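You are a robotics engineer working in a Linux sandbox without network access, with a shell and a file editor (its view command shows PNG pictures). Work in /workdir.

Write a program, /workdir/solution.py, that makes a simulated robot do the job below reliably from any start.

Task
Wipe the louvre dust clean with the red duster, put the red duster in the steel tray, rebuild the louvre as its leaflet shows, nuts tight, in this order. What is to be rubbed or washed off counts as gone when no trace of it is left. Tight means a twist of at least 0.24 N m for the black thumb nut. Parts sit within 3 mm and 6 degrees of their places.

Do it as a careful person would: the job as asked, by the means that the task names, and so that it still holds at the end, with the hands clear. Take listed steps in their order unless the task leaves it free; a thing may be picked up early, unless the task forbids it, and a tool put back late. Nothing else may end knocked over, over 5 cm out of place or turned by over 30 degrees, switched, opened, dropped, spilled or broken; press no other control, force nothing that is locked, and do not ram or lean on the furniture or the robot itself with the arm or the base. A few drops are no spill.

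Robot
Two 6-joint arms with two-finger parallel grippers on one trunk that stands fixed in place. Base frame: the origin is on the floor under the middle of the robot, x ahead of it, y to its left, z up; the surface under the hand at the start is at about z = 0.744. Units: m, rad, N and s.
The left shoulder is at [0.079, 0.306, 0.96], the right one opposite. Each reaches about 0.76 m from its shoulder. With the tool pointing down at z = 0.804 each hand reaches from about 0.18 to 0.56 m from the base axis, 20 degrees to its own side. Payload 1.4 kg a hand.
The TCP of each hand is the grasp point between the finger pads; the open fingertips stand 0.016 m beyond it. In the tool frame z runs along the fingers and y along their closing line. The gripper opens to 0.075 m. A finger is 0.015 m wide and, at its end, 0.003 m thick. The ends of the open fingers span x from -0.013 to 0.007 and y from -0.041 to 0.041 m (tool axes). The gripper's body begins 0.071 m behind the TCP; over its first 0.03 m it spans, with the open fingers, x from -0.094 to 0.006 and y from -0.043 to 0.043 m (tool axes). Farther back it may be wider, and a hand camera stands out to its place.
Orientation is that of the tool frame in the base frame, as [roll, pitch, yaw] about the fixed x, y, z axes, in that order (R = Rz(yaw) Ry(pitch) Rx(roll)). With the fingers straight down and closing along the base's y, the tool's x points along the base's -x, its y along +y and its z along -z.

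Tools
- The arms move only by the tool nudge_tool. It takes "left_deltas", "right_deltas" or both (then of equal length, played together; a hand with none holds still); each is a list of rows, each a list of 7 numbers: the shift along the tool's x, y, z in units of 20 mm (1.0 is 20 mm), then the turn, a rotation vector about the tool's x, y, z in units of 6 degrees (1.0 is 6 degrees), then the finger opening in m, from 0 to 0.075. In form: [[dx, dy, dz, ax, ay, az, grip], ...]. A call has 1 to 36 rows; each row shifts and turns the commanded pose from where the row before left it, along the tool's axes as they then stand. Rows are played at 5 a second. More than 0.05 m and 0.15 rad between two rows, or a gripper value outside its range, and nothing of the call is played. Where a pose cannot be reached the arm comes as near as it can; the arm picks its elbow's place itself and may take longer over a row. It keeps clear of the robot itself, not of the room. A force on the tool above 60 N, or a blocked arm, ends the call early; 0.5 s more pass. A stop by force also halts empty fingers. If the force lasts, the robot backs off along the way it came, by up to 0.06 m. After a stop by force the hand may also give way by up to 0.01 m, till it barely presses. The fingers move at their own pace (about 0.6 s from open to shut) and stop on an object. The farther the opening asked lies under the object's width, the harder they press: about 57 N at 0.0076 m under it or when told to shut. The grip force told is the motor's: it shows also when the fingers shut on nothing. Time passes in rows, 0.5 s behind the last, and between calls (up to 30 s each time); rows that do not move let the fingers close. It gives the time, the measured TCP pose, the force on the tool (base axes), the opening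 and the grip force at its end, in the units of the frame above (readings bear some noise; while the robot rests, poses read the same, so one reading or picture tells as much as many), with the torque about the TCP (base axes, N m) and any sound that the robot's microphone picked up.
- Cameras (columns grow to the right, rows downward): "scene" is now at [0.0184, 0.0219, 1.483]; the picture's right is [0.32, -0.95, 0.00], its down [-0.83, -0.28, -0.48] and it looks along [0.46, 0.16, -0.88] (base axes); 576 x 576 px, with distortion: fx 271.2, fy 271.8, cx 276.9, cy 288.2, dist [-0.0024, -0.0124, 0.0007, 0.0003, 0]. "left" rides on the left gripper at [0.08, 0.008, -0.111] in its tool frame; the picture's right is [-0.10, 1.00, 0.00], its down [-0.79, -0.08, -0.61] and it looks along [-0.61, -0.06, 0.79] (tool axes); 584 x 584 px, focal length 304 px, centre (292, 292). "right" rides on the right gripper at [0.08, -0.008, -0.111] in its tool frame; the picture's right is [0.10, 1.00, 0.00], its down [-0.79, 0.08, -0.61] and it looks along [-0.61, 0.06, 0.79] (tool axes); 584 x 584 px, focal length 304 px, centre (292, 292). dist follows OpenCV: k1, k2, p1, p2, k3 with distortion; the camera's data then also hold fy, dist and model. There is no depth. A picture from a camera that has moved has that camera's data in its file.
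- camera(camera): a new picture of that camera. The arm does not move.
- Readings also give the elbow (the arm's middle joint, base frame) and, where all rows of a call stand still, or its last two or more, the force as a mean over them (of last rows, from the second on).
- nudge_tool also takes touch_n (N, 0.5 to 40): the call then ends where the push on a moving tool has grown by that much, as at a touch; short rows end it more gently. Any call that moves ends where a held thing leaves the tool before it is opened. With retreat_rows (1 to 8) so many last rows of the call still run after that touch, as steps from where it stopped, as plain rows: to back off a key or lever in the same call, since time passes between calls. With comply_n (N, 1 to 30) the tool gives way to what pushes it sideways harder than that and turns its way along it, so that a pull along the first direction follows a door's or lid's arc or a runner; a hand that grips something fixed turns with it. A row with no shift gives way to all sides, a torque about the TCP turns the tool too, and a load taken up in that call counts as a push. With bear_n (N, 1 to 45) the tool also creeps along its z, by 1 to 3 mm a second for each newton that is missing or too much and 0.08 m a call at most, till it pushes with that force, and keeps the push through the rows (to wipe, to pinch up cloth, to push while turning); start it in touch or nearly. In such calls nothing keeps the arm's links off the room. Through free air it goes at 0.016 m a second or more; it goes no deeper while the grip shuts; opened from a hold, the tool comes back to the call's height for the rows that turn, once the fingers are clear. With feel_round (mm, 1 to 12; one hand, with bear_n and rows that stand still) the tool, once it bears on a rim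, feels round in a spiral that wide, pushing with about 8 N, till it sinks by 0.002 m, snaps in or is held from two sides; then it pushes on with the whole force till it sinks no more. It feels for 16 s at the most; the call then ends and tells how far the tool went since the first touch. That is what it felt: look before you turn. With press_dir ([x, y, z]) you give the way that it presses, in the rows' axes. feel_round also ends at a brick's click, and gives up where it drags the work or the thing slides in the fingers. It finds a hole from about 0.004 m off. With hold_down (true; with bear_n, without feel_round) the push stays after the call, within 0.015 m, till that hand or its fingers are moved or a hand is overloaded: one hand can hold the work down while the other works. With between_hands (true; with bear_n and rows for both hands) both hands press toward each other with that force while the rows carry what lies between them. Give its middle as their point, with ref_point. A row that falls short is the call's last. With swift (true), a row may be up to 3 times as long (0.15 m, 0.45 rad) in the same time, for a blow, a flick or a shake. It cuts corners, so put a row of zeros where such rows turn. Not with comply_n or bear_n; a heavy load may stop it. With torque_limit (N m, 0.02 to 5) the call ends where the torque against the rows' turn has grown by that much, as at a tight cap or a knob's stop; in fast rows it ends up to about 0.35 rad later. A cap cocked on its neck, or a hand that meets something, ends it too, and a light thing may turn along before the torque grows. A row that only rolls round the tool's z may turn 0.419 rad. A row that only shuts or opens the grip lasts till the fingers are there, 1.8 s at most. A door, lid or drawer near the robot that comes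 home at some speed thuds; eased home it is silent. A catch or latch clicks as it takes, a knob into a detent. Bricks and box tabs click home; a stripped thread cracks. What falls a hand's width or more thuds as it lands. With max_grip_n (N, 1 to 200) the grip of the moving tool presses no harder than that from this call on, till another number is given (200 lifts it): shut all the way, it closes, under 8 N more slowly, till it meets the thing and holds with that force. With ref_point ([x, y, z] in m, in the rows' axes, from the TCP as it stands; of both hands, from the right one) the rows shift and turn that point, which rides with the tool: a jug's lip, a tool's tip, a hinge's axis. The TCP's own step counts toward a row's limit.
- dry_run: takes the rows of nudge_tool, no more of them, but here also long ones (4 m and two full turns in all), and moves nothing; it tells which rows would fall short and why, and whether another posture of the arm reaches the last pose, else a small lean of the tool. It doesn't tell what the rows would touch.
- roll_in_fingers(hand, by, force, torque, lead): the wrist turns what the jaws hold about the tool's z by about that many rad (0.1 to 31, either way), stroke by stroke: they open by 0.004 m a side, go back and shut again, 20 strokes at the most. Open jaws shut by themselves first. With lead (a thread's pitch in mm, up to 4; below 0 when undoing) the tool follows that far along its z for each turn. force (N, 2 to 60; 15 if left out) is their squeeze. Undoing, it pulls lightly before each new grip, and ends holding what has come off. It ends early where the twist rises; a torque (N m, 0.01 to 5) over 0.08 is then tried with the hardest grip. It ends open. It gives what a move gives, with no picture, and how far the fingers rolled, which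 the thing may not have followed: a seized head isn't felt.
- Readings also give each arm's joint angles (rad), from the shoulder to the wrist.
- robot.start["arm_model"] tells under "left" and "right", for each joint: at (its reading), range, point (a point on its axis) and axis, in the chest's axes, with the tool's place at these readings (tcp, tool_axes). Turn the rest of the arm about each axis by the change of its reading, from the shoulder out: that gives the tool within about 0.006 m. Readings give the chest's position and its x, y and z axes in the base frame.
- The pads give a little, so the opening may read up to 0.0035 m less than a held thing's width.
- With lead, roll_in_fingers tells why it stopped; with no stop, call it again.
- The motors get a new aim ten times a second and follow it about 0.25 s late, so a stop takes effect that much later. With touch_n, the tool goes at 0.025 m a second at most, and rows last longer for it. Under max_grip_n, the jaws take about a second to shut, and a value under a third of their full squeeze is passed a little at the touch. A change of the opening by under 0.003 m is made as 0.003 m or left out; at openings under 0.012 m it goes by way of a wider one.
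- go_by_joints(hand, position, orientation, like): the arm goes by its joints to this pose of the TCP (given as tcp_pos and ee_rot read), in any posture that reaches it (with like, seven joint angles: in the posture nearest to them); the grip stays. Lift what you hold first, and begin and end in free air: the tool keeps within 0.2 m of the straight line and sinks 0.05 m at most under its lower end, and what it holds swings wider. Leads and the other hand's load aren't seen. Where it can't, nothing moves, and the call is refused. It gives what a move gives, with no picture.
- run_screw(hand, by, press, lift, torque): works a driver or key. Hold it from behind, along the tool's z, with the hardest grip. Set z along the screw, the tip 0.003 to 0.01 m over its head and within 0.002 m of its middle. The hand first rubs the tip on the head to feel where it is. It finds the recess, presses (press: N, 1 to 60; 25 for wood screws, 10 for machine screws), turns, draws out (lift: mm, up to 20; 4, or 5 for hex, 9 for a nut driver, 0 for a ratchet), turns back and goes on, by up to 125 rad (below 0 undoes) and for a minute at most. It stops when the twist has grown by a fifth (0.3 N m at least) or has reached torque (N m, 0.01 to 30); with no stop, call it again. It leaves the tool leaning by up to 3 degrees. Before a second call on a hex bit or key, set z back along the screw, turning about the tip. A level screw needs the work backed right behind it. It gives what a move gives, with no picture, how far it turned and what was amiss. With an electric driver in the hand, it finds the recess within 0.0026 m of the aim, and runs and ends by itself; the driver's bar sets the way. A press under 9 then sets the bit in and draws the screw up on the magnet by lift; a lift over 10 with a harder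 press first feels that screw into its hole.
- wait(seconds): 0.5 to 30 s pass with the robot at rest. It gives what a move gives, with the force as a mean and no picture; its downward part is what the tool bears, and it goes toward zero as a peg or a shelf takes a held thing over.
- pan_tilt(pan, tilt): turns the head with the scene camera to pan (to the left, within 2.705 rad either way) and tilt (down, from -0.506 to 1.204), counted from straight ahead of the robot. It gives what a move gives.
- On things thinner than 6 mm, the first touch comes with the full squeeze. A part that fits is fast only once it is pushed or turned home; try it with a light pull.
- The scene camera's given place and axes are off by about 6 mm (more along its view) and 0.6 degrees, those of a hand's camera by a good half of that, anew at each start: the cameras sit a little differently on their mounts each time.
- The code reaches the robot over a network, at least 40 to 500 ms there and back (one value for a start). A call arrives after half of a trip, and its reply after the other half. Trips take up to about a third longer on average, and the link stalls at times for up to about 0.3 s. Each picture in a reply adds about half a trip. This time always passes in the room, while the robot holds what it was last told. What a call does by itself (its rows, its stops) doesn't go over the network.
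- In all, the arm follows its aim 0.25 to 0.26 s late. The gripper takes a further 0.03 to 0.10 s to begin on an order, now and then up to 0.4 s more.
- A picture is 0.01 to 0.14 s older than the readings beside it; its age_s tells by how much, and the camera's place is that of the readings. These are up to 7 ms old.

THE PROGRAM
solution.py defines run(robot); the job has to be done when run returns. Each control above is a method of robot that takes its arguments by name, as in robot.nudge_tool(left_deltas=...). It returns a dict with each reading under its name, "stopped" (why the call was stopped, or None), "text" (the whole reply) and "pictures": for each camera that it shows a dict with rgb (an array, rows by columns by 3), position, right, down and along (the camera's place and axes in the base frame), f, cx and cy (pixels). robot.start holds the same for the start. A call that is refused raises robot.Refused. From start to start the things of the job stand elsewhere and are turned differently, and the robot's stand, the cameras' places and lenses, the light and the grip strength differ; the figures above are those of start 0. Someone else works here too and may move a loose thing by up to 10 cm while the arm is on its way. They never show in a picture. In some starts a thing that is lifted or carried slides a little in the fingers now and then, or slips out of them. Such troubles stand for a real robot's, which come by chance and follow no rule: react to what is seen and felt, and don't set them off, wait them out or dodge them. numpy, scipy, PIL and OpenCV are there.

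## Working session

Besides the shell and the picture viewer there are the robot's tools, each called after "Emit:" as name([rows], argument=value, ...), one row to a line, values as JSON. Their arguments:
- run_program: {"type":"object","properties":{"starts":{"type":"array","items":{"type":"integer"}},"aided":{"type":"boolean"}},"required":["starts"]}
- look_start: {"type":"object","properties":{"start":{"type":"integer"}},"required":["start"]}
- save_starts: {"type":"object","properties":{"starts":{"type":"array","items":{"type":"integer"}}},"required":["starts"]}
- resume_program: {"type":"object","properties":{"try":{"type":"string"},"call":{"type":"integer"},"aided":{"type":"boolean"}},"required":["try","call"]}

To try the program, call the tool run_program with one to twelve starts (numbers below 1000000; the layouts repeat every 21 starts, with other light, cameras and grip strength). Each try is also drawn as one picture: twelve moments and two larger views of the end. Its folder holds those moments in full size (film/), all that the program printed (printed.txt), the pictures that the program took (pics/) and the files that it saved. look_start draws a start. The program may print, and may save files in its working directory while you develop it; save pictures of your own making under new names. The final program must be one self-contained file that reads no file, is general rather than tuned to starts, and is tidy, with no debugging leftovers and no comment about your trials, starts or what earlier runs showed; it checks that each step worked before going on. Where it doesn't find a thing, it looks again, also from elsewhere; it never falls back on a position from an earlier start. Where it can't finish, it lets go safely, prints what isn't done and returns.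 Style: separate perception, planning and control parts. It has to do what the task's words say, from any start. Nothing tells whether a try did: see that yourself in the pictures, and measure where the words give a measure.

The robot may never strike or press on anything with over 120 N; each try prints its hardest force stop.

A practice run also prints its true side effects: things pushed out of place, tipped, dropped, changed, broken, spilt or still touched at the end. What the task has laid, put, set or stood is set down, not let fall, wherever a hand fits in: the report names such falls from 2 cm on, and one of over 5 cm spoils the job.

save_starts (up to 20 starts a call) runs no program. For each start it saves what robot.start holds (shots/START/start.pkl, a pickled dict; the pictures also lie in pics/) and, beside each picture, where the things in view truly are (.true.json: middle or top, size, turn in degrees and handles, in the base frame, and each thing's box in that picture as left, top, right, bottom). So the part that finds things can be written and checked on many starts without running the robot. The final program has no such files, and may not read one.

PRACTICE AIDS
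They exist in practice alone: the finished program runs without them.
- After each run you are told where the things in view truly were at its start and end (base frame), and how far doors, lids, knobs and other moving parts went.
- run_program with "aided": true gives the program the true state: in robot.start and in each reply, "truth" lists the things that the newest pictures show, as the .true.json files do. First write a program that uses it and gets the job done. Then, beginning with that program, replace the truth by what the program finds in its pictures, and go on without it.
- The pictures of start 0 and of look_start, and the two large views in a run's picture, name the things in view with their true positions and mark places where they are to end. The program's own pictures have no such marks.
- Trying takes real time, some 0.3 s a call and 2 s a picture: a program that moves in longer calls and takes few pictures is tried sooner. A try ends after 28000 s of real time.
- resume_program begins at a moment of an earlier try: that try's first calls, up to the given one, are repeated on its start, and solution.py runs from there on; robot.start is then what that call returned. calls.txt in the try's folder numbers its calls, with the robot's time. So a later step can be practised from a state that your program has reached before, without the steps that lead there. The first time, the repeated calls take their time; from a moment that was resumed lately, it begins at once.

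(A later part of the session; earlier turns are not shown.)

```bash
cd /workdir && python - <<'EOF'
import sys; sys.path.insert(0,'dev')
from ed import *
cut('65','class Drag:',None,'''def is_free_way(room, thing, way):
    """Whether a nut or the duster can be slid this way over the table."""
    path = np.r_[place_of(thing.place)[:2], TABLE + 0.006] + np.outer(np.linspace(0, 1, 12), way)
    gaps, needed = room.distance(path[:, None], room.blocks([thing])), 0.015 if thing.part is NUT else 0.05
    return gaps.min() >= min(gaps[0] - 0.001, needed) and gaps[-1] > needed + 0.003


class Drag:
    """How an arm can hook its shut fingers behind a nut, or into the duster, and draw it to where it is handy."""

    def __init__(self, room, arm, thing, is_handy, beyonds=(0.026, 0.02, 0.015)):
        self.arm, self.thing, self.cost = arm, thing, np.inf
        middle = np.r_[place_of(thing.place)[:2], TABLE + (0.007 if thing.part is NUT else 0.001)]
        turns, leans, spins, beyonds = grid(span(90, 15) * DEG, np.arange(0, 66, 4) * DEG, span(90, 45) * DEG, beyonds)
        yaws = heading_to(arm.calibration, middle) + turns
        inward, axes = -rot_about(2, yaws)[:, :, 0], tool_axes(yaws, leans) @ rot_about(2, spins)
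        tools = on_fingertips(middle - inward * beyonds[:, None], axes) @ pose([0.003, 0, 0])
        costs = hand_costs(room, arm.calibration, tools, 0, [thing], hover=0.02)
        costs += leans ** 2 + 0.5 * turns ** 2 + 2 * np.cos(spins) ** 2 - 200 * beyonds
        options = []
        for turn, length in itertools.product(np.unique(turns), (0.035, 0.06, 0.09, 0.13, 0.17)):
            way = length * inward[turns == turn][0]
            best = np.flatnonzero((turns == turn) & np.isfinite(costs))
            if len(best) and is_free_way(room, thing, way):
                ends = costs[best] + hand_costs(room, arm.calibration, shifted(tools[best], way), 0, [thing], hover=0.02)
                options.append((ends.min() + 10 * length, tools[best[ends.argmin()]], way))
        for cost, tool, way in sorted(options, key=lambda option: option[0]):
            if np.isfinite(cost) and is_handy(thing.moved(0.8 * way)):
                self.cost, self.tool, self.way = cost, tool, way * min(1, 0.07 / norm(way))
                break


def best_drag(room, arms, things, is_handy, **options):
    return min((Drag(room, arm, thing, is_handy, **options) for arm in arms for thing in things), key=lambda drag: drag.cost)


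def rake_strokes(room, nut, is_handy):
    """Poses for a trim strip that slants down to the table behind a nut, each with the way that draws the nut to hand."""
    strokes, blocks = [], room.blocks([nut] + room.all_of(STRIP))
    for turn in rot_about(2, span(90, 15) * DEG):
        ways = [way for way in np.outer(np.arange(0.06, 0.23, 0.04), -turn[:, 0]) if is_free_way(room, nut, way)]
        way = next((way for way in ways if is_handy(nut.moved(0.8 * way))), None)
        for pitch in () if way is None else np.array([19, 24, 30]) * DEG:
            end = np.r_[place_of(nut.place)[:2], TABLE] + (0.024 + NUT.size[2] / np.tan(pitch)) * turn[:, 0]
            place = pose(end, turn @ rot_about(1, pitch)) @ pose(STRIP.size * [-0.5, 0, 1])
            if room.distance(apply(shifted(place, np.outer([0, 0.5, 1], way)), STRIP.skin()), blocks).min() > 0.004:
                strokes.append((place, way - 0.012 * turn[:, 0]))
    return strokes
''')
sub('85',("""    def insert(self):""",'''    def rake(self, nut, is_handy, goal):
        """Draws a far nut nearer with a trim strip, and puts the strip down on the way to its goal."""
        strokes = rake_strokes(self.room, nut, is_handy)
        if not strokes:
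            raise Trouble("a nut cannot be drawn within reach")
        self.take(self.room.all_of(STRIP), [place for place, _ in strokes])
        _, way = min(strokes, key=lambda stroke: norm(place_of(stroke[0]) - place_of(self.grasp.goal)))
        self.carry(0.04)
        self.grasp.arm.drag(raised(self.grasp.goal @ inv(self.in_hand), -0.003), way)
        self.room.things.remove(nut)
        self.grasp.goal = goal
        self.put_aside()

    def insert(self):'''))
sub('90',("""        self.steps += [(f"fitting the {name} trim strip", "fit", STRIP, flat_pose(u, 0, 0.006, np.pi / 2))
                       for name, u in (("far", STUDS[0, 0]), ("near", STUDS[2, 0]))]
        self.steps += [(f"fitting and tightening nut {i + 1}", "screw_on", pose([*stud, 0.019])) for i, stud in enumerate(STUDS)]
""","""        self.steps += [("bringing the nuts within reach", "gather_nuts")]
        self.steps += [(f"fitting trim strip {i + 1}", "fit", STRIP, goal) for i, goal in enumerate(self.STRIP_GOALS)]
        self.steps += [(f"fitting and tightening nut {i + 1}", "screw_on", goal) for i, goal in enumerate(self.NUT_GOALS)]
"""),("""
    def __init__(self, robot):
        self.robot, self.workplace""","""    STRIP_GOALS = [flat_pose(u, 0, STRIP.size[2], np.pi / 2) for u in STUDS[::2, 0]]
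    NUT_GOALS = [pose([*stud, STRIP.size[2] + NUT.size[2]]) for stud in STUDS]

    def __init__(self, robot):
        self.robot, self.workplace"""),("""    def fetch(self, part, goal):""",'''    def gather_nuts(self):
        """A nut that the fingers cannot get well behind is raked nearer while there is still a loose strip to do it with."""
        def is_handy(nut):
            return best_grasp(self.room, self.workplace.arms, [nut], [raised(nut.place, HOVER)]).cost < 2

        def is_far(nut):
            return not is_handy(nut) and np.isinf(best_drag(self.room, self.workplace.arms, [nut], is_handy, beyonds=[0.03]).cost)

        if self.fitter.holding:
            self.fitter.put_aside()
        for _ in range(4):
            self.workplace.find({NUT: len(STUDS), STRIP: 1})
            far = [nut for nut in self.room.all_of(NUT) if is_far(nut)]
            if not far or not self.room.all_of(STRIP):
                return
            self.fitter.rake(far[0], is_handy, self.STRIP_GOALS[0])

    def fetch(self, part, goal):'''))
EOF
cd dev; cat > t26.py <<'EOF'
from dv import *
import re
for dname in sorted(glob.glob('/workdir/runs/%s*'%sys.argv[1])):
    run=dname.split('/')[-1];n=re.findall(r'\[(\d+)\] === CHECKPOINT (?:fitting the far trim|far nut)',open(dname+'/log.txt').read())
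    if not n: continue
    j=state(run,n[0]);room=j.room;arms=j.workplace.arms;t0=time.time();out=[]
    h=lambda nut:best_grasp(room,arms,[nut],[raised(nut.place,HOVER)]).cost<2
    for nut in room.all_of(NUT):
        if h(nut): continue
        d=best_drag(room,arms,[nut],h,beyonds=[0.03]);out.append(f'{(place_of(nut.place)[:2]*1000).round()} drag {d.cost:.1f}')
        if np.isinf(d.cost):
            s=rake_strokes(room,nut,h);out.append(f'strokes {len(s)}')
            if s:
                try: g,direct=j.fitter.plan(room.all_of(STRIP),[p for p,_ in s]);out.append(f'{direct} {g.cost:.1f} off {g.hold[0,3]*1000:.0f} tilt {np.arcsin(-g.hold[2,0])/DEG:.0f} pitch {np.arcsin(g.goal[2,0])/DEG:.0f} {[round(norm(w)*1000) for _,w in s]}')
                except Trouble: out.append('NONE')
    print(run,len(room.all_of(NUT)),*out,round(time.time()-t0),'s',flush=True)
EOF
python t26.py 024; timeout 400 python t26.py '02[23]' | grep drag
```

```text
024_start12 4 0 s
024_start13 4 [379. 242.] drag inf strokes 8 False 0.7 off -73 tilt 5 pitch 0 [152, 152, 152, 152, 152, 152, 152, 192] 4 s
024_start33 4 0 s
024_start34 4 [380. 243.] drag inf strokes 7 False 0.7 off -73 tilt 5 pitch 0 [152, 152, 152, 152, 152, 152, 152] 4 s
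024_start55 4 [379. 241.] drag inf strokes 7 False 0.7 off -73 tilt 5 pitch 0 [152, 152, 152, 152, 152, 152, 152] 5 s
022_start24 4 [235. 356.] drag inf strokes 3 NONE 2 s
022_start25 4 [137. 566.] drag -3.8 [185. 179.] drag inf strokes 6 NONE 2 s
022_start26 4 [109. 383.] drag inf strokes 0 1 s
022_start27 4 [256.  34.] drag -4.2 1 s
023_start44 4 [112. 499.] drag -3.3 0 s
023_start45 4 [236. 356.] drag inf strokes 3 NONE 2 s
023_start56 5 [-85. 453.] drag -3.8 1 s
```

```bash
cd /workdir && python - <<'EOF'
import sys; sys.path.insert(0,'dev')
from ed import *
cut('90',"    def gather_nuts(self):","    def fetch(self, part, goal):",'''    def gather_nuts(self):
        """A nut that the fingers cannot get behind is raked nearer while there is still a loose strip to do it with."""
        arms = self.workplace.arms
        if self.fitter.holding:
            self.fitter.put_aside()
        while self.rakings_left:
            self.workplace.find({NUT: len(STUDS), STRIP: 1})
            far = [nut for nut in self.room.all_of(NUT) if is_out_of_reach(self.room, arms, nut)]
            if not far or not self.room.all_of(STRIP):
                return
            self.rakings_left -= 1
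            self.fitter.rake(far[0], lambda nut: best_grasp(self.room, arms, [nut], [nut.place]).cost < 2, self.STRIP_GOALS[0])

''')
sub('90',("self.robot, self.workplace, self.at_seat = robot, None, None","self.robot, self.workplace, self.at_seat, self.rakings_left = robot, None, None, 4"))
sub('65',("def rake_strokes(",'''def is_out_of_reach(room, arms, nut):
    nearest = min(norm((place_of(nut.place) - place_of(arm.calibration.root))[:2]) for arm in arms)
    return nearest > 0.66 and all(np.isinf(Drag(room, arm, nut, lambda _: True, beyonds=[0.026]).cost) for arm in arms)


def rake_strokes('''),("is_handy, **options):","is_handy):"),("is_handy, **options) for","is_handy) for"))
sub('dev/job.py',("Job.far=_far","Job.far=_far"))
EOF
echo "Job.rakings_left=4" >> dev/compat.py
cd dev; sed -i 's/if h(nut): continue/if not is_out_of_reach(room,arms,nut): continue/; s/d=best_drag(room,arms,\[nut\],h,beyonds=\[0.03\])/d=best_drag(room,arms,[nut],h)/' t26.py;  timeout 400 python t26.py '02[234]' | grep drag; cd ..; python dev/build.py log.py job.py "GOON=1" "STEPS=lambda s:s[:1]+s[14:15]+[('far nut','far')]"
```

```text
024_start13 4 [379. 242.] drag inf strokes 8 False 0.7 off -73 tilt 5 pitch 0 [152, 152, 152, 152, 152, 152, 152, 192] 4 s
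024_start34 4 [380. 243.] drag inf strokes 7 False 0.7 off -73 tilt 5 pitch 0 [152, 152, 152, 152, 152, 152, 152] 4 s
024_start55 4 [379. 241.] drag inf strokes 7 False 0.7 off -73 tilt 5 pitch 0 [152, 152, 152, 152, 152, 152, 152] 4 s
```

Emit:
run_program(starts=[13,34], aided=true)

```text
start 13: the program ran to its end; ended at 226 s after 119 calls; force stops 0; side effects: none; picture: runs/025_start13/film.png
truly, at the start (base frame, m): red duster middle [0.49, -0.432, 0.762], its own corners [[0.479, -0.394, 0.741], [0.42, -0.403, 0.746], [0.492, -0.489, 0.746], [0.521, -0.402, 0.748]], 22% lying open; louvre dust middle [0.479, -0.126, 0.777], turned -99.0 degrees; washed vane middle [0.343, 0.228, 0.761], turned -96.0 degrees; washed vane middle [0.34, 0.202, 0.761], turned -96.0 degrees; washed vane middle [0.337, 0.176, 0.761], turned -96.0 degrees; washed vane middle [0.334, 0.151, 0.761], turned -96.0 degrees; washed vane middle [0.331, 0.125, 0.761], turned -96.0 degrees; washed vane middle [0.26, -0.325, 0.761], turned -101.0 degrees; washed vane middle [0.255, -0.35, 0.761], turned -101.0 degrees; washed vane middle [0.251, -0.376, 0.761], turned -101.0 degrees; washed vane middle [0.246, -0.401, 0.761], turned -101.0 degrees; tie bar middle [0.561, -0.162, 0.749], turned -99.0 degrees; trim strip middle [0.456, 0.33, 0.756], turned -5.0 degrees; trim strip middle [0.451, 0.27, 0.756], turned -5.0 degrees; black thumb nut middle [0.537, 0.423, 0.747], turned -156.0 degrees; black thumb nut middle [0.554, 0.126, 0.747], turned 164.0 degrees
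truly, at the end (base frame, m): red duster middle [0.49, -0.432, 0.762], its own corners [[0.479, -0.394, 0.741], [0.42, -0.403, 0.746], [0.492, -0.489, 0.746], [0.521, -0.402, 0.748]], 22% lying open; louvre dust middle [0.479, -0.126, 0.777], turned -99.0 degrees; steel tray top [0.308, -0.564, 0.745], turned -80.0 degrees; washed vane middle [0.343, 0.228, 0.761], turned -96.0 degrees; washed vane middle [0.34, 0.202, 0.761], turned -96.0 degrees; washed vane middle [0.337, 0.176, 0.761], turned -96.0 degrees; washed vane middle [0.334, 0.151, 0.761], turned -96.0 degrees; washed vane middle [0.331, 0.125, 0.761], turned -96.0 degrees; washed vane middle [0.26, -0.325, 0.761], turned -101.0 degrees; washed vane middle [0.255, -0.35, 0.761], turned -101.0 degrees; washed vane middle [0.251, -0.376, 0.761], turned -101.0 degrees; washed vane middle [0.246, -0.401, 0.761], turned -101.0 degrees; tie bar middle [0.561, -0.162, 0.749], turned -99.0 degrees; trim strip middle [0.305, -0.146, 0.767], turned -101.0 degrees; trim strip middle [0.304, -0.145, 0.773], turned -99.0 degrees; black thumb nut middle [0.537, 0.423, 0.747], turned -156.0 degrees

start 34: the program ran to its end; ended at 231 s after 121 calls; force stops 0; side effects: none; picture: runs/025_start34/film.png
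truly, at the start (base frame, m): red duster middle [0.49, -0.432, 0.762], its own corners [[0.479, -0.394, 0.741], [0.42, -0.403, 0.746], [0.492, -0.489, 0.746], [0.521, -0.402, 0.748]], 22% lying open; louvre dust middle [0.479, -0.126, 0.777], turned -99.0 degrees; washed vane middle [0.343, 0.228, 0.761], turned -96.0 degrees; washed vane middle [0.34, 0.202, 0.761], turned -96.0 degrees; washed vane middle [0.337, 0.176, 0.761], turned -96.0 degrees; washed vane middle [0.334, 0.151, 0.761], turned -96.0 degrees; washed vane middle [0.331, 0.125, 0.761], turned -96.0 degrees; washed vane middle [0.26, -0.325, 0.761], turned -101.0 degrees; washed vane middle [0.255, -0.35, 0.761], turned -101.0 degrees; washed vane middle [0.251, -0.376, 0.761], turned -101.0 degrees; washed vane middle [0.246, -0.401, 0.761], turned -101.0 degrees; tie bar middle [0.561, -0.162, 0.749], turned -99.0 degrees; trim strip middle [0.456, 0.33, 0.756], turned -5.0 degrees; trim strip middle [0.451, 0.27, 0.756], turned -5.0 degrees; black thumb nut middle [0.537, 0.423, 0.747], turned -156.0 degrees; black thumb nut middle [0.554, 0.126, 0.747], turned 164.0 degrees
truly, at the end (base frame, m): red duster middle [0.49, -0.432, 0.762], its own corners [[0.479, -0.394, 0.741], [0.42, -0.403, 0.746], [0.492, -0.489, 0.746], [0.521, -0.402, 0.748]], 22% lying open; louvre dust middle [0.479, -0.126, 0.777], turned -99.0 degrees; steel tray top [0.308, -0.564, 0.745], turned -80.0 degrees; washed vane middle [0.343, 0.228, 0.761], turned -96.0 degrees; washed vane middle [0.34, 0.202, 0.761], turned -96.0 degrees; washed vane middle [0.337, 0.176, 0.761], turned -96.0 degrees; washed vane middle [0.334, 0.151, 0.761], turned -96.0 degrees; washed vane middle [0.331, 0.125, 0.761], turned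 -96.0 degrees; washed vane middle [0.26, -0.325, 0.761], turned -101.0 degrees; washed vane middle [0.255, -0.35, 0.761], turned -101.0 degrees; washed vane middle [0.251, -0.376, 0.761], turned -101.0 degrees; washed vane middle [0.246, -0.401, 0.761], turned -101.0 degrees; tie bar middle [0.561, -0.162, 0.749], turned -99.0 degrees; trim strip middle [0.303, -0.156, 0.768], turned -99.0 degrees; trim strip middle [0.304, -0.148, 0.773], turned -99.0 degrees; black thumb nut middle [0.537, 0.423, 0.747], turned -156.0 degrees
```

```bash
cd /workdir && for s in 13 34; do echo "-- $s"; grep -hE "drag|pinch|TROUBLE|stock|grasp|Error|CHECK|held|line|MOVED" runs/025_start$s/log.txt | sed -E 's/ +/ /g; s/(vane|duster|tray)\([-0-9,]*\) //g' | cut -c1-150 | tail -n +3|head -30; done
```

```text
-- 13
[5] === CHECKPOINT bringing the nuts within reach t 7.9 real 10
[18] stock strip(44,453) strip(50,390) [1, 1, 2, 9, 1, 4]
[18] grasp left 0.67 [-29. 447. -5.3] yaw 4.3 tilt 5.0 roll 0.0 -> [-40. 31.5 14.8] yaw -90.0 tilt 5.0 roll 0.0
[27] held fit 63/83/220 [-0. -0.1 -0. -0. -0.1 0.1] ['true', ([-39.1, -35.1, 19.0], 0)] mine [-39.4 -37.3 22.7 -89.9]
[34] grasp left 2.35 [-35.4 91.9 11.4] yaw -91.5 tilt 41.3 roll 0.0 -> [172.4 297.9 72.9] yaw -15.0 tilt 21.0 roll 0.0
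[38] TROUBLE the fingers did not get the trim strip
[43] stock strip(44,390) [1, 1, 1, 9, 1, 4]
[46] stock strip(45,388) [1, 1, 1, 9, 1, 4]
[46] grasp left 0.66 [-28.5 382.7 -5.7] yaw 4.2 tilt 5.0 roll 0.0 -> [-40. 31.5 14.8] yaw -90.0 tilt 5.0 roll 0.0
[56] held fit 61/84/220 [-0. 0. 0. 0. 0.1 -0.1] ['true', ([-35.1, -41.6, 21.0], 2)] mine [-35.8 -43.9 28.8 -89.7]
[63] grasp left 2.37 [-34.7 99.5 10.8] yaw -91.2 tilt 41.1 roll -0.0 -> [172.4 297.9 72.9] yaw -15.0 tilt 21.0 roll 0.0
[67] TROUBLE the fingers did not get the trim strip
[71] stock [1, 1, 0, 9, 1, 4]
[83] stock [1, 1, 0, 9, 1, 4]
[85] stock [1, 1, 0, 9, 1, 4]
[87] stock [1, 1, 0, 9, 1, 4]
[90] stock [1, 1, 0, 9, 1, 4]
[93] stock [1, 1, 0, 9, 1, 4]
[96] stock [1, 1, 0, 9, 1, 4]
[98] stock [1, 1, 0, 9, 1, 4]
[100] stock [1, 1, 0, 9, 1, 4]
[100] === CHECKPOINT far nut t 192.9 real 140
[100] TROUBLE no hand can get at the thumb nut
[103] stock nut(170,260) [1, 1, 0, 9, 1, 3]
[103] grasp left 0.05 [166.8 260.7 -16.7] yaw -15.0 tilt 15.0 roll 0.0 -> [ 84.6 150.2 25.1] yaw -30.0 tilt 15.0 roll 0.0
[113] held fit 30/30/44 [-0. -0.1 0. -0.7 -0.1 0.3] ['true', ([112.2, 552.6, -30.0], 0)] mine [ 78.1 221.9 -5.6 -14.9]
[117] === CHECKPOINT finish t 220.2 real 160
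-- 34
[5] === CHECKPOINT bringing the nuts within reach t 7.9 real 10
[18] stock strip(43,450) strip(48,388) [1, 1, 2, 9, 1, 4]
[21] stock strip(36,448) strip(69,385) [1, 1, 2, 9, 1, 4]
[24] stock strip(40,449) strip(44,387) [1, 1, 2, 9, 1, 4]
[24] grasp left 0.67 [-33.6 444.1 -5.3] yaw 4.0 tilt 5.0 roll 0.0 -> [-40. 31.5 14.8] yaw -90.0 tilt 5.0 roll 0.0
[33] held fit 69/83/220 [-0. -0.1 -0. -0. -0. -0. ] ['true', ([-36.7, -37.5, 23.0], 0)] mine [-37. -39.2 25.3 -89.8]
[40] grasp left 2.41 [-35.1 93.5 11.1] yaw -91.3 tilt 40.9 roll 0.0 -> [173.1 298.4 72.9] yaw -15.0 tilt 21.0 roll 0.0
[44] TROUBLE the fingers did not get the trim strip
[49] stock strip(44,388) [1, 1, 1, 9, 1, 4]
[49] grasp left 0.66 [-28.8 382.4 -5.4] yaw 4.1 tilt 5.0 roll 0.0 -> [-40. 31.5 14.8] yaw -90.0 tilt 5.0 roll 0.0
[58] held fit 69/85/220 [-0. -0.1 -0. -0. -0.1 0.1] ['true', ([-37.4, -39.6, 21.0], 0)] mine [-37.7 -41.3 25.7 -90.2]
[59] MOVED strip [-44. -51.] by [1. 1. 2.] 7
[65] grasp left 2.41 [-33.4 94. 10.5] yaw -91.2 tilt 41.1 roll 0.0 -> [173.1 298.4 72.9] yaw -15.0 tilt 21.0 roll 0.0
[69] TROUBLE the fingers did not get the trim strip
[73] stock [1, 1, 0, 9, 1, 4]
[85] stock [1, 1, 0, 9, 1, 4]
[87] stock [1, 1, 0, 9, 1, 4]
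[89] stock [1, 1, 0, 9, 1, 4]
[92] stock [1, 1, 0, 9, 1, 4]
[95] stock [1, 1, 0, 9, 1, 4]
[98] stock [1, 1, 0, 9, 1, 4]
[100] stock [1, 1, 0, 9, 1, 4]
[102] stock [1, 1, 0, 9, 1, 4]
[102] === CHECKPOINT far nut t 200.1 real 144
[102] TROUBLE no hand can get at the thumb nut
[105] stock nut(170,260) [1, 1, 0, 9, 1, 3]
[105] grasp left 0.04 [166.6 261. -17. ] yaw -15.0 tilt 15.0 roll 0.0 -> [ 84.6 150.2 25.1] yaw -30.0 tilt 15.0 roll 0.0
[115] held fit 30/30/44 [-0. -0.1 -0. 2.4 -0.2 0.3] ['true', ([110.0, 552.6, -30.0], 0)] mine [ 82.6 221.1 -3.9 -14.8]
[119] === CHECKPOINT finish t 225.7 real 164
```

```bash
cd /workdir && grep -hE "LOST|held thing left" -H runs/0{17,19,20,22,23}*/log.txt | grep -v TROUBLE | sed -E 's/runs.//; s/.log.txt//; s/ +/ /g; s/STOPPED nudge_tool//' | cut -c1-130; grep -c SLID runs/0{20,22,23}*/log.txt | grep -v ':0' | sed -E 's/runs.//; s/.log.txt//' | tr '\n' ' '; grep -h SLID runs/0{20,22,23}*/log.txt | awk '{print $3}' | sort | uniq -c
```

```text
020_start1:[511]  stopped in row 23 (left hand): the held thing left the tool; the commanded pose is now the measured one {'swift'
020_start1:[518]  stopped in row 17 (left hand): the held thing left the tool; the commanded pose is now the measured one {'swift'
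020_start1:[525]  stopped in row 17 (left hand): the held thing left the tool; the commanded pose is now the measured one {'swift'
020_start1:[676]  stopped in row 18 (left hand): the held thing left the tool; the commanded pose is now the measured one {'swift'
020_start10:[547]  stopped in row 26 (left hand): the held thing left the tool; the commanded pose is now the measured one {'swift
020_start10:[705]  stopped in row 24 (left hand): the held thing left the tool; the commanded pose is now the measured one {'swift
020_start10:[713]  stopped in row 24 (left hand): the held thing left the tool; the commanded pose is now the measured one {'swift
020_start10:[725]  stopped in row 25 (left hand): the held thing left the tool; the commanded pose is now the measured one {'swift
020_start10:[736]  stopped in row 25 (left hand): the held thing left the tool; the commanded pose is now the measured one {'swift
020_start10:[786]  stopped in row 23 (left hand): the held thing left the tool; the commanded pose is now the measured one {'swift
020_start10:[795]  stopped in row 22 (left hand): the held thing left the tool; the commanded pose is now the measured one {'swift
020_start10:[802]  stopped in row 18 (left hand): the held thing left the tool; the commanded pose is now the measured one {'swift
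020_start10:[810]  stopped in row 23 (left hand): the held thing left the tool; the commanded pose is now the measured one {'swift
020_start12:[844]  stopped in row 26 (left hand): the held thing left the tool; the commanded pose is now the measured one {'swift
020_start12:[851]  stopped in row 20 (left hand): the held thing left the tool; the commanded pose is now the measured one {'swift
020_start12:[858]  stopped in row 20 (left hand): the held thing left the tool; the commanded pose is now the measured one {'swift
020_start12:[865]  stopped in row 16 (left hand): the held thing left the tool; the commanded pose is now the measured one {'swift
020_start12:[926]  stopped in row 22 (right hand): the held thing left the tool; the commanded pose is now the measured one {'swif
020_start12:[934]  stopped in row 23 (right hand): the held thing left the tool; the commanded pose is now the measured one {'swif
020_start12:[946]  stopped in row 26 (right hand): the held thing left the tool; the commanded pose is now the measured one {'swif
020_start12:[955]  stopped in row 23 (right hand): the held thing left the tool; the commanded pose is now the measured one {'swif
020_start13:[327]  stopped in row 7 (left hand): the held thing left the tool; the commanded pose is now the measured one {}
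020_start13:[327] LOST trim strip 0.0 [ 42. 447. 34.]
020_start13:[528]  stopped in row 23 (right hand): the held thing left the tool; the commanded pose is now the measured one {'swif
020_start2:[332]  stopped in row 3 (left hand): the held thing left the tool; the commanded pose is now the measured one {}
020_start2:[332] LOST tie bar 0.0 [181. -4. 71.]
020_start2:[505]  stopped in row 23 (left hand): the held thing left the tool; the commanded pose is now the measured one {'swift'
020_start2:[512]  stopped in row 17 (left hand): the held thing left the tool; the commanded pose is now the measured one {'swift'
020_start2:[520]  stopped in row 23 (left hand): the held thing left the tool; the commanded pose is now the measured one {'swift'
020_start2:[527]  stopped in row 17 (left hand): the held thing left the tool; the commanded pose is now the measured one {'swift'
020_start2:[660]  stopped in row 24 (left hand): the held thing left the tool; the commanded pose is now the measured one {'swift'
020_start3:[571]  stopped in row 23 (left hand): the held thing left the tool; the commanded pose is now the measured one {'swift'
020_start3:[578]  stopped in row 16 (left hand): the held thing left the tool; the commanded pose is now the measured one {'swift'
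020_start3:[585]  stopped in row 16 (left hand): the held thing left the tool; the commanded pose is now the measured one {'swift'
020_start3:[592]  stopped in row 17 (left hand): the held thing left the tool; the commanded pose is now the measured one {'swift'
020_start3:[642]  stopped in row 26 (left hand): the held thing left the tool; the commanded pose is now the measured one {'swift'
020_start3:[717]  stopped in row 24 (left hand): the held thing left the tool; the commanded pose is now the measured one {'swift'
020_start3:[743]  stopped in row 23 (left hand): the held thing left the tool; the commanded pose is now the measured one {'swift'
020_start3:[914]  stopped in row 26 (left hand): the held thing left the tool; the commanded pose is now the measured one {'swift'
020_start3:[931]  stopped in row 22 (left hand): the held thing left the tool; the commanded pose is now the measured one {'swift'
020_start4:[397]  stopped in row 7 (right hand): the held thing left the tool; the commanded pose is now the measured one {}
020_start4:[397] LOST trim strip 0.0 [84. 1. 61.]
020_start4:[607]  stopped in row 1 (left hand): the held thing left the tool; the commanded pose is now the measured one {}
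020_start4:[686]  stopped in row 22 (right hand): the held thing left the tool; the commanded pose is now the measured one {'swift
020_start4:[693]  stopped in row 17 (right hand): the held thing left the tool; the commanded pose is now the measured one {'swift
020_start4:[702]  stopped in row 22 (right hand): the held thing left the tool; the commanded pose is now the measured one {'swift
020_start4:[709]  stopped in row 17 (right hand): the held thing left the tool; the commanded pose is now the measured one {'swift
020_start7:[561]  stopped in row 22 (right hand): the held thing left the tool; the commanded pose is now the measured one {'swift
020_start7:[683]  stopped in row 24 (left hand): the held thing left the tool; the commanded pose is now the measured one {'swift'
020_start7:[761]  stopped in row 18 (left hand): the held thing left the tool; the commanded pose is now the measured one {'swift'
020_start8:[712]  stopped in row 22 (left hand): the held thing left the tool; the commanded pose is now the measured one {'swift'
020_start8:[720]  stopped in row 23 (left hand): the held thing left the tool; the commanded pose is now the measured one {'swift'
020_start8:[728]  stopped in row 23 (left hand): the held thing left the tool; the commanded pose is now the measured one {'swift'
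020_start8:[736]  stopped in row 23 (left hand): the held thing left the tool; the commanded pose is now the measured one {'swift'
020_start8:[788]  stopped in row 25 (left hand): the held thing left the tool; the commanded pose is now the measured one {'swift'
020_start8:[795]  stopped in row 20 (left hand): the held thing left the tool; the commanded pose is now the measured one {'swift'
020_start8:[803]  stopped in row 22 (left hand): the held thing left the tool; the commanded pose is now the measured one {'swift'
020_start9:[505]  stopped in row 26 (left hand): the held thing left the tool; the commanded pose is now the measured one {'swift'
020_start9:[515]  stopped in row 22 (left hand): the held thing left the tool; the commanded pose is now the measured one {'swift'
020_start9:[523]  stopped in row 23 (left hand): the held thing left the tool; the commanded pose is now the measured one {'swift'
020_start9:[781]  stopped in row 16 (left hand): the held thing left the tool; the commanded pose is now the measured one {'swift'
022_start16:[631]  stopped in row 26 (left hand): the held thing left the tool; the commanded pose is now the measured one {'swift
022_start16:[687]  stopped in row 22 (left hand): the held thing left the tool; the commanded pose is now the measured one {'swift
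022_start16:[749]  stopped in row 26 (left hand): the held thing left the tool; the commanded pose is now the measured one {'swift
022_start18:[918]  stopped in row 23 (right hand): the held thing left the tool; the commanded pose is now the measured one {'swif
022_start18:[1049]  stopped in row 23 (left hand): the held thing left the tool; the commanded pose is now the measured one {'swif
022_start24:[529]  stopped in row 22 (left hand): the held thing left the tool; the commanded pose is now the measured one {'swift
022_start25:[605]  stopped in row 23 (right hand): the held thing left the tool; the commanded pose is now the measured one {'swif
022_start26:[56]  stopped in row 8 (left hand): the held thing left the tool; the commanded pose is now the measured one {}
022_start26:[56] LOST thumb nut 0.0007 [ 47. -40. 33.]
022_start27:[713]  stopped in row 26 (right hand): the held thing left the tool; the commanded pose is now the measured one {'swif
022_start30:[359] LOST trim strip 0.0118 [ 74. 432. -17.]
022_start30:[395] LOST trim strip 0.0118 [ 72. 457. -24.]
022_start30:[433] LOST trim strip 0.0118 [ 90. 543. -29.]
022_start31:[745]  stopped in row 23 (left hand): the held thing left the tool; the commanded pose is now the measured one {'swift
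022_start31:[941]  stopped in row 24 (left hand): the held thing left the tool; the commanded pose is now the measured one {'swift
023_start43:[500]  stopped in row 23 (left hand): the held thing left the tool; the commanded pose is now the measured one {'swift
023_start43:[635]  stopped in row 26 (left hand): the held thing left the tool; the commanded pose is now the measured one {'swift
023_start45:[524]  stopped in row 17 (left hand): the held thing left the tool; the commanded pose is now the measured one {'swift
023_start45:[534]  stopped in row 16 (left hand): the held thing left the tool; the commanded pose is now the measured one {'swift
023_start45:[561]  stopped in row 17 (left hand): the held thing left the tool; the commanded pose is now the measured one {'swift
023_start45:[570]  stopped in row 22 (left hand): the held thing left the tool; the commanded pose is now the measured one {'swift
023_start51:[469]  stopped in row 22 (left hand): the held thing left the tool; the commanded pose is now the measured one {'swift
023_start51:[610]  stopped in row 26 (left hand): the held thing left the tool; the commanded pose is now the measured one {'swift
023_start53:[526]  stopped in row 23 (left hand): the held thing left the tool; the commanded pose is now the measured one {'swift
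023_start56:[611]  stopped in row 26 (left hand): the held thing left the tool; the commanded pose is now the measured one {'swift
023_start60:[616]  stopped in row 23 (right hand): the held thing left the tool; the commanded pose is now the measured one {'swif
023_start61:[531]  stopped in row 26 (left hand): the held thing left the tool; the commanded pose is now the measured one {'swift
023_start61:[641]  stopped in row 25 (left hand): the held thing left the tool; the commanded pose is now the measured one {'swift
020_start1:12 020_start10:11 020_start12:29 020_start13:7 020_start2:3 020_start3:11 020_start4:10 020_start5:10 020_start6:11 020_start7:7 020_start8:14 020_start9:6 022_start14:3 022_start15:10 022_start16:11 022_start17:11 022_start18:14 022_start24:11 022_start25:15 022_start26:11 022_start27:11 022_start28:4 022_start30:7 022_start31:22 023_start42:7 023_start43:11 023_start44:11 023_start45:8 023_start50:7 023_start51:5 023_start52:9 023_start53:2 023_start56:10 023_start57:11 023_start60:13 023_start61:8      57 bar
     62 nut
    126 strip
    118 vane
```

```bash
cd /workdir && cat src/30_pictures.py
```

```text
# ======================================================================================================
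# Perception: pictures, and shapes fitted to them
# ======================================================================================================


class Picture:
    """A picture without distortion, its camera's pose, and the pixels that the robot itself covers."""

    def __init__(self, data):
        self.focal = np.array([data["f"], data.get("fy", data["f"])])
        self.centre = np.array([data["cx"], data["cy"]]) - 0.5
        self.raw = np.asarray(data["rgb"], np.float32)
        self.blind = np.zeros(self.raw.shape[:2], np.uint8)
        if data.get("dist") is not None:
            lens = np.array([[self.focal[0], 0, self.centre[0]], [0, self.focal[1], self.centre[1]], [0, 0, 1]])
            self.raw = cv2.undistort(self.raw, lens, np.asarray(data["dist"], float))
            self.blind[self.raw.max(2) == 0] = 1
        axes = Rotation.from_matrix(np.c_[data["right"], data["down"], data["along"]]).as_matrix()
        self.told = self.camera = pose(data["position"], axes)
        self.balance(np.ones(3))

    def balance(self, white):
        self.rgb = cv2.GaussianBlur(self.raw * (white.mean() / white).astype(np.float32), (0, 0), 0.6)
        self.tones = {}

    def tone(self, name):
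        if name not in self.tones:
            self.tones[name] = TONES[name](*cv2.split(self.rgb))
        return self.tones[name]

    def colour(self, name):
        if "colours" not in self.tones:
            self.tones["colours"] = colours_of(self)
        return self.tones["colours"][name]

    def share_of(self, colour, points):
        """How much of a colour there is at those of the points that show; None if few of them do."""
        seen = self.shows(points)
        return self.read(self.colour(colour), self.project(points[seen])).mean() if seen.mean() > 0.3 else None

    @property
    def eye(self):
        return place_of(self.camera)

    def in_camera(self, points):
        return (points - self.eye) @ self.camera[:3, :3]

    def project(self, points):
        local = self.in_camera(points)
        return local[..., :2] / np.maximum(local[..., 2:], 1e-3) * self.focal + self.centre

    def on_level(self, pixels, z):
        rays = np.c_[(pixels - self.centre) / self.focal, np.ones(len(pixels))] @ self.camera[:3, :3].T
        return self.eye + rays * ((z - self.eye[2]) / np.minimum(rays[:, 2:], -1e-3))

    def normals(self, points, tangents):
        way = self.project(points + tangents * 1e-4) - self.project(points)
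        return way[..., ::-1] * [1, -1] / (norm(way)[..., None] + 1e-12)

    @staticmethod
    def read(image, pixels, outside=0):
        flat = np.clip(pixels, -9, 9999).astype(np.float32).reshape(len(pixels), -1, 2)
        values = cv2.remap(image, flat, None, cv2.INTER_LINEAR, borderValue=outside)
        return values.reshape(pixels.shape[:-1] + image.shape[2:])

    def cover(self, blocks, margin):
        """Marks the pixels behind convex blocks, each given by its corners."""
        for corners in blocks:
            depths = self.in_camera(corners)[:, 2] - 0.015
            ahead, behind = grid(np.flatnonzero(depths > 0), np.flatnonzero(depths <= 0))
            cuts = corners[ahead] + (corners[behind] - corners[ahead]) * (depths[ahead] / (depths[ahead] - depths[behind]))[:, None]
            corners = np.vstack([corners[depths > 0], cuts])
            if len(corners) > 2:
                hull = cv2.convexHull(np.clip(self.project(corners), -30000, 30000).astype(np.int32))
                cv2.fillConvexPoly(self.blind, hull, 1)
                cv2.polylines(self.blind, [hull], True, 1, 2 * margin + 1)

    def without(self, boxes, margin=1):
        """The same picture with these blocks blanked out."""
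        other = copy.copy(self)
        other.blind = self.blind.copy()
        other.cover([np.maximum(box.corners(), (-9, -9, TABLE)) for box in boxes], margin)
        return other

    def shows(self, points, screens=()):
        pixels = self.project(points).reshape(-1, 2)
        inside = ((pixels > 3) & (pixels < np.array(self.blind.shape[::-1]) - 4)).all(-1)
        columns, rows = np.where(inside[:, None], pixels + 0.5, 0).astype(int).T
        seen = (inside & (self.blind[rows, columns] == 0)).reshape(points.shape[:-1])
        seen &= self.in_camera(points)[..., 2] > 0.02
        for box in screens:
            seen &= ~box.hides(points, self.eye)
        return seen


def lightness(r, g, b):
    return 0.4 * r + 0.4 * g + 0.2 * b


TONES = {
    "light": lightness,
    "dark": lambda r, g, b: -16 * np.sqrt(g + 1),
    "blue": lambda r, g, b: 32 * (np.sqrt(b + 1) - np.sqrt((r + g) / 2 + 1)),
    "yellow": lambda r, g, b: 1.5 * ((r + g) / 2 - b),
    "not green": lambda r, g, b: 40 * (np.sqrt((r + b) / 2 + 1) - np.sqrt(g + 1)),
    "off table": lambda r, g, b: -60 * soft(np.log((g + 6) / (np.maximum(r, b) + 6)), 0.0, 0.1),
    "green over red": lambda r, g, b: np.log((g + 6) / (r + 6)),
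    "blue over green": lambda r, g, b: np.log((b + 6) / (g + 6)),
}


def soft(value, low, high):
    return np.clip((value - low) / (high - low), 0, 1)


def colours_of(picture):
    """How much each pixel looks like the table, or like one of the things on it."""
    green_red, blue_green, light = (picture.tone(name) for name in ("green over red", "blue over green", "light"))
    table = soft(np.minimum(green_red, -blue_green), 0.04, 0.1)
    bare = (table > 0.9) & (picture.blind == 0)
    usual = np.percentile(light[bare], 60) if bare.sum() > 500 else 100
    weights = (bare & (light > 0.5 * usual))[::4, ::4]
    total, count = (ndimage.gaussian_filter(image * weights, 10) for image in (light[::4, ::4], np.float32(1)))
    light = light / cv2.resize(((total + 0.02 * usual) / (count + 0.02)).astype(np.float32), light.shape[::-1])
    red = soft(-green_red, 0.45, 0.7) * soft(blue_green, -0.42, -0.3)
    blue = soft(blue_green, 0.07, 0.17) * soft(green_red, -0.15, -0.05)
    wood = soft(-blue_green, 0.22, 0.32) * soft(-green_red, 0.08, 0.18)
    plain = (1 - table) * soft(-np.hypot(green_red, blue_green), -0.3, -0.2)
    steel = (1 - table) * (1 - red) * (1 - blue)
    return {"table": table, "red": red, "blue": blue, "steel": steel, "beige": steel * (1 - wood) * soft(light, 0.7, 2.0),
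            "black": soft(-light - 0.25 * table, -0.85, -0.55) * (1 - red) * (1 - 0.6 * blue) * (1 - 0.6 * wood),
            "grey": plain * soft(light, 0.35, 0.6) * soft(green_red, -0.12, -0.05)}


class Fit:
    """A shape laid onto the edges in a picture.

    The shape may move about a pivot, by as much as the covariance of such motions allows.
    """

    TRIALS = np.random.default_rng(0).normal(size=(24000, 6)).clip(-2.2, 2.2) * 1.2
    WEAKEST_EDGE = 4

    def __init__(self, picture, shape, place, covariance, pivot=None, screens=(), tones=None):
        self.picture, self.covariance, self.tones = picture, covariance, tones or shape.tones
        self.start = place if pivot is None else pivot
        self.in_pivot = inv(self.start) @ place
        points, tangents = shape.outline(apply(inv(place), [picture.eye])[0])
        free = ~np.any([np.zeros(len(points), bool)] + [box.hides(apply(place, points), picture.eye) for box in screens], 0)
        self.points, self.tangents = apply(self.in_pivot, points[free]), tangents[free] @ self.in_pivot[:3, :3].T
        self.total, self.pivot = len(points), self.start
        self.matched = self.seen = 0
        self.information = np.zeros((6, 6))
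        if picture.shows(apply(self.start, self.points)).sum() >= 6:
            self.search()

    @property
    def place(self):
        return self.pivot @ self.in_pivot

    @property
    def share(self):
        return self.matched / max(self.seen, 1)

    @property
    def motion(self):
        return untwist(inv(self.start) @ self.pivot)

    def slopes(self, pivot, normals):
        """How far each point moves across its edge, in pixels, for each small motion of the pivot."""
        local = self.picture.in_camera(apply(pivot, self.points))
        scaled = normals * self.picture.focal / np.maximum(local[:, 2:], 1e-3)
        pull = np.c_[scaled, -(scaled * local[:, :2]).sum(1) / np.maximum(local[:, 2], 1e-3)]
        pull = pull @ self.picture.camera[:3, :3].T @ pivot[:3, :3]
        return np.c_[np.cross(self.points, pull), pull]

    def search(self):
        world = apply(self.start, self.points)
        shown = self.picture.shows(world)
        slopes = self.slopes(self.start, self.picture.normals(world, self.tangents @ self.start[:3, :3].T))[shown]
        doubt = np.sqrt(np.einsum("ni,ij,nj->n", slopes, self.covariance, slopes).mean())
        if doubt < 1.5:
            guesses, radii = [self.start], (4, 3, 2.5)
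        else:
            guesses = [self.start] + self.guesses(doubt, slopes)
            radii = (10, 7, 5, 3.5, 2.5, 2.5) if doubt > 10 else (5, 3.5, 2.5, 2.5)
        results = [self.refine(pivot, radii) for pivot in guesses]
        _, self.pivot, self.matched, self.seen, self.information = max(results, key=lambda result: result[0])

    def guesses(self, doubt, slopes):
        """The few motions, out of many tried, that lay the outline best onto the blurred picture."""
        picture = self.picture
        motions = self.TRIALS[:int(np.clip(150 * doubt ** 2, 1500, len(self.TRIALS)))]
        motions = motions @ np.linalg.cholesky(self.covariance).T
        world = apply(self.start, self.points)
        near = np.flatnonzero(np.abs(picture.project(world) - picture.centre).max(1) < picture.centre.max() + 2 * doubt)
        near = near[np.linspace(0, len(near) - 1, min(len(near), 130)).astype(int)]
        normals = picture.normals(world[near], self.tangents[near] @ self.start[:3, :3].T)
        pivots = self.start @ twist(motions)
        pixels, agreement = picture.project(apply(pivots, self.points[near])), 0
        for tone in self.tones:
            blurred = cv2.GaussianBlur(picture.tone(tone), (0, 0), float(np.clip(doubt / 5, 1.2, 2.5)))
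            slope = np.dstack(np.gradient(blurred)[::-1])
            slope *= ((picture.blind == 0) / np.sqrt((slope ** 2).sum(2) + 9))[..., None].astype(np.float32)
            agreement = np.maximum(agreement, (picture.read(slope, pixels) * normals).sum(-1))
        scores = (agreement ** 2).sum(1)
        metric, chosen = slopes.T @ slopes / len(slopes), []
        for _ in range(5):
            best = scores.argmax()
            chosen.append(pivots[best])
            apart = motions - motions[best]
            scores[((apart @ metric) * apart).sum(1) < max(2.5, doubt / 3) ** 2] = -1
        return chosen

    def measure(self, pivot, radius):
        """The strongest rise of the tone near each point: where it is, its normal, and whether there is one."""
        picture = self.picture
        world = apply(pivot, self.points)
        pixels, normals = picture.project(world), picture.normals(world, self.tangents @ pivot[:3, :3].T)
        steps = np.arange(-radius - 1, radius + 1.01, 0.5)
        across = pixels[:, None] + normals[:, None] * steps[:, None]
        aside = (normals[:, ::-1] * [-1.5, 1.5])[:, None]
        profiles = np.array([sum(picture.read(picture.tone(tone), across + k * aside) for k in (-1, 0, 1)) / 3
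                             for tone in self.tones])
        rise, steps = (profiles[..., 2:] - profiles[..., :-2]).max(0), steps[1:-1]
        peak = (rise * (1 - 0.4 * (steps / radius) ** 2))[:, 1:-1].argmax(1) + 1
        before, at, after = (rise[np.arange(len(peak)), peak + k] for k in (-1, 0, 1))
        offset = steps[peak] + np.clip(0.25 * (before - after) / np.minimum(before - 2 * at + after, -1e-6), -0.5, 0.5)
        shown = picture.shows(world)
        return pixels + normals * offset[:, None], normals, shown & (at > self.WEAKEST_EDGE), shown

    def refine(self, pivot, radii):
        prior = np.linalg.inv(self.covariance)
        for radius in radii:
            edges, normals, found, shown = self.measure(pivot, radius)
            for _ in range(4):
                misses = ((self.picture.project(apply(pivot, self.points)) - edges) * normals).sum(1)
                slopes = self.slopes(pivot, normals)
                weights = found / (max(radius / 5, 0.45) ** 2 + misses ** 2) / 4
                information = slopes.T @ (slopes * weights[:, None])
                motion = untwist(inv(self.start) @ pivot)
                pivot = pivot @ twist(-np.linalg.solve(information + prior, slopes.T @ (weights * misses) + prior @ motion))
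        matched = int((found & (np.abs(misses) < 1.1)).sum())
        merit = matched - 0.3 * (shown.sum() - matched) - 0.6 * motion @ prior @ motion
        return merit, pivot, matched, int(shown.sum()), information


def sharpness(picture, places, edges, tones):
    """How abruptly each tone rises across edges, for each of some parallel places; zero where they do not show."""
    world = apply(places, edges[0])
    normals = picture.normals(world, edges[1] @ places[0, :3, :3].T)
    across = picture.project(world)[:, :, None] + normals[:, :, None] * np.array([1, 2, 5, -1, -2, -5])[:, None]
    return np.array([picture.read(picture.tone(tone), across) @ [1, 1, -0.6, -1, -1, 0.6] for tone in tones]) * picture.shows(world)


def by_ends(picture, part, place, tones, reach):
    """Slides a long part along itself to where its ends and holes stand out most. Also tells how much they do."""
    shifts = span(reach, 0.4 * MM)
    places = place @ pose(np.outer(shifts, [1, 0, 0]))
    ends, marks = part.end_features(apply(inv(place), [picture.eye])[0])
    scores = 2 * np.tanh(sharpness(picture, places, ends, tones) / 30).mean((0, 2))
    for edges in marks:
        rises = np.abs(sharpness(picture, places, edges, ["dark", "blue"])).max(0)
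        scores += 0.3 * soft(np.median(rises, 1), 3, 14)
    return places[(scores - 0.2 * np.abs(shifts) / reach).argmax()], scores.max()


def spread(turn, shift):
    """The covariance of a motion, from its turns in degrees and its shifts in mm."""
    return np.diag(np.r_[np.broadcast_to(turn, 3) * DEG, np.broadcast_to(shift, 3) * MM] ** 2)


class TopView:
    """A picture seen from above, as it would be if all in it lay at one height."""

    def __init__(self, picture, z, area, step, solids=()):
        self.picture, self.z, self.step = picture, z, step
        us, vs = np.arange(area[0], area[1], step), np.arange(area[2], area[3], step)
        self.points = np.stack(np.meshgrid(us, vs, [z], indexing="ij"), -1)[:, :, 0]
        self.pixels, self.seen = picture.project(self.points), picture.shows(self.points)
        self.known = np.any([self.seen] + [box.distance(self.points) < 0 for box in solids], 0)

    def read(self, image):
        return self.picture.read(np.asarray(image, np.float32), self.pixels)

    def stencil(self, rectangles, yaw, reach):
        """The cells that rectangles cover when they are turned by yaw about the stencil's middle."""
        local = np.stack(np.meshgrid(span(reach, self.step), span(reach, self.step), indexing="ij"), -1)
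        local = local @ rot_about(2, yaw)[:2, :2]
        covered = np.zeros(local.shape[:2])
        for u0, u1, v0, v1 in np.array(rectangles) * MM:
            inside = np.minimum(local - (u0, v0), (u1, v1) - local).min(-1)
            covered = np.maximum(covered, np.clip(inside / self.step + 0.5, 0, 1))
        return covered.astype(np.float32)

    def matches(self, likeness, inside, around, yaws, least, apart, most):
        """Places where likeness is high in the rectangles inside and low in the rest of those around."""
        likeness, seen = self.read(likeness) * self.seen, self.known.astype(np.float32)
        reach = norm(np.abs(around).reshape(-1, 2, 2).max(2)).max() * MM
        scores = []
        for yaw in yaws:
            core = self.stencil(inside, yaw, reach)
            means = []
            for stencil in (core, np.maximum(self.stencil(around, yaw, reach) - core, 0)):
                total, count = (cv2.filter2D(image, -1, stencil, borderType=cv2.BORDER_CONSTANT) for image in (likeness, seen))
                means.append((total / np.maximum(count, 1), count / stencil.sum()))
            scores.append((means[0][0] - means[1][0]) * np.sqrt(np.clip(means[0][1], 0, 1)))
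        turn, score = np.argmax(scores, 0), np.max(scores, 0)
        places = []
        while len(places) < most and score.max() > least:
            cell = np.unravel_index(score.argmax(), score.shape)
            places.append(flat_pose(*self.points[cell], yaws[turn[cell]]))
            score[(np.abs(apply(inv(places[-1]), self.points)[..., :2]) < np.array(apart) * MM).all(-1)] = -1
        return places
```

```bash
cd /workdir && python - <<'EOF'
import glob,re
for f in sorted(glob.glob('runs/02[023]*/log.txt')):
    out=[];air=False
    for l in open(f):
        if '] fingers' in l: air=True
        if 'poise' in l or '] held' in l: air=False
        m=re.search(r'\[(\d+)\] +SLID (\w+) \[(.*)\] tilt (\S+) h (-?\d+)',l)
        if m and air:
            v=[round(float(x)) for x in m[3].split()]
            if abs(v[2])>=4 or abs(v[0])>=5 or m[4] not in('0','1','2','None'): out.append(f"{m[1]}{m[2][0]}{v[0]},{v[2]}t{m[4]}")
    print(f[5:-8].replace('_start',':'),*out[:12],end=' | ')
EOF
./lg 020_start2 322 336 | cut -c1-170; ./lg 022_start26 50 58 | cut -c1-170;  ./lg 020_start4 385 398 | cut -c1-170
```

```text
020:1 284v1,4t0 432s-5,-2t1 | 020:10 419s-4,0t3 455s-6,1t1 | 020:12 241v6,-4t1 585b0,5t1 | 020:13 338s-7,1t1 376s-8,2t1 574n-7,4t1 | 020:2 55v-1,-5t7 179v0,-4t4 | 020:3 869n3,-4t0 | 020:4 347b-2,5t0 | 020:5 232v1,4t1 380b0,4t1 413s1,-4t1 665n-1,-6t1 | 020:6 466s-5,2t1 767n2,2t89 | 020:7 366s2,3t10 465n1,4t1 | 020:8 71n1,6t0 215v1,4t1 303v0,4t0 584n-1,-8t1 | 020:9 265v0,-4t4 339b-2,-5t4 405s5,-1t1 | 022:14 374s5,0t1 | 022:15 | 022:16 249v-1,-4t4 460s-5,0t1 | 022:17 76n-2,-5t0 129v0,-5t4 | 022:18 744s-6,1t0 779s-7,0t0 | 022:24 412s-5,0t1 449s-7,-1t1 | 022:25 378s-6,2t1 437s-7,2t1 635n-2,4t0 | 022:26 431s6,-1t1 654n3,-5t1 | 022:27 253v0,-5t5 342v0,-5t4 416s-2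,4t3 453s-1,4t1 | 022:28 485s-2,8t11 | 022:30 59n2,4t0 321b3,-3t3 | 022:31 500b6,0t1 532s-6,1t1 563s-7,-2t1 767n-6,2t1 832n6,0t1 | 023:42 | 023:43 425s-5,0t1 | 023:44 336s-2,4t1 383s-3,5t1 598n-3,7t0 | 023:45 457s-5,1t1 | 023:50 | 023:51 319b5,-1t3 | 023:52 59n1,4t0 | 023:53 321b-4,-3t7 | 023:56 75n-5,0t1 | 023:57 356s-6,1t0 392s-8,2t0 557n-5,4t1 673n-6,2t1 | 023:60 433s1,-4t1 463s3,-4t0 | 023:61 | 
323  seen [-0.2 -1.6]
323 sits True ['true' ([1.1 -111.5 -14.0] 0)]
323 == fitting the tie bar t 512.3 real 888
326 stock bar(224-16) [1 1 2 0 1 4]
326 grasp left 1.18 [191.7 51.1 -15.3] yaw -64.2 tilt 20.0 roll 0.0 -> [0 74.2 12.1] yaw -90.0 tilt 20.0 roll 0.0 |[-0.3 1.8 -1.7] 0.3
330 fingers 0.0091 51.5
332 STOPPED nudge_tool stopped in row 3 (left hand): the held thing left the tool; the commanded pose is now the measured one {}
332  LOST tie bar 0.0 [181 -4 71]
332 TROUBLE the left arm stopped: stopped in row 3 (left hand): the held thing left the tool; the commanded pose is now the measured one
333 fingers 0.012 0.1
335 stock bar(26310) [1 1 2 0 1 4]

51 stock nut(127) nut(43-41) [1 1 2 9 1 4]
51 grasp left 0.01 [40.4 -41 -17.1] yaw 0.0 tilt 10.0 roll 0.0 -> [157.9 218.8 -16.5] yaw 30.0 tilt 10.0 roll 0.0 |[-2.1 0.5 -0.4] 1.0
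55 fingers 0.0218 31.3
56 STOPPED nudge_tool stopped in row 8 (left hand): the held thing left the tool; the commanded pose is now the measured one {}
56  LOST thumb nut 0.0007 [47 -40 33]
56 TROUBLE the left arm stopped: stopped in row 8 (left hand): the held thing left the tool; the commanded pose is now the measured one
57 fingers 0.0129 0.0 |[0 -0.4 -0] -1.8

385  SLID strip [1 -2 4] tilt 0 h 6 |[1.2 -1.7 4.1] 3.6
391 grasp right 2.91 [-45.3 -76.5 17] yaw 89.9 tilt 10.0 roll -5.0 -> [86.1 -74.4 17] yaw 90.0 tilt 10.0 roll -5.0 |[0.3 -0.1 -0.3] 0.9
395 fingers 0.0281 51.8
397 STOPPED nudge_tool stopped in row 7 (right hand): the held thing left the tool; the commanded pose is now the measured one {}
397  LOST trim strip 0.0 [84 1 61]
397 TROUBLE the right arm stopped: stopped in row 7 (right hand): the held thing left the tool; the commanded pose is now the measured one
398 fingers 0.0119 0.1
```

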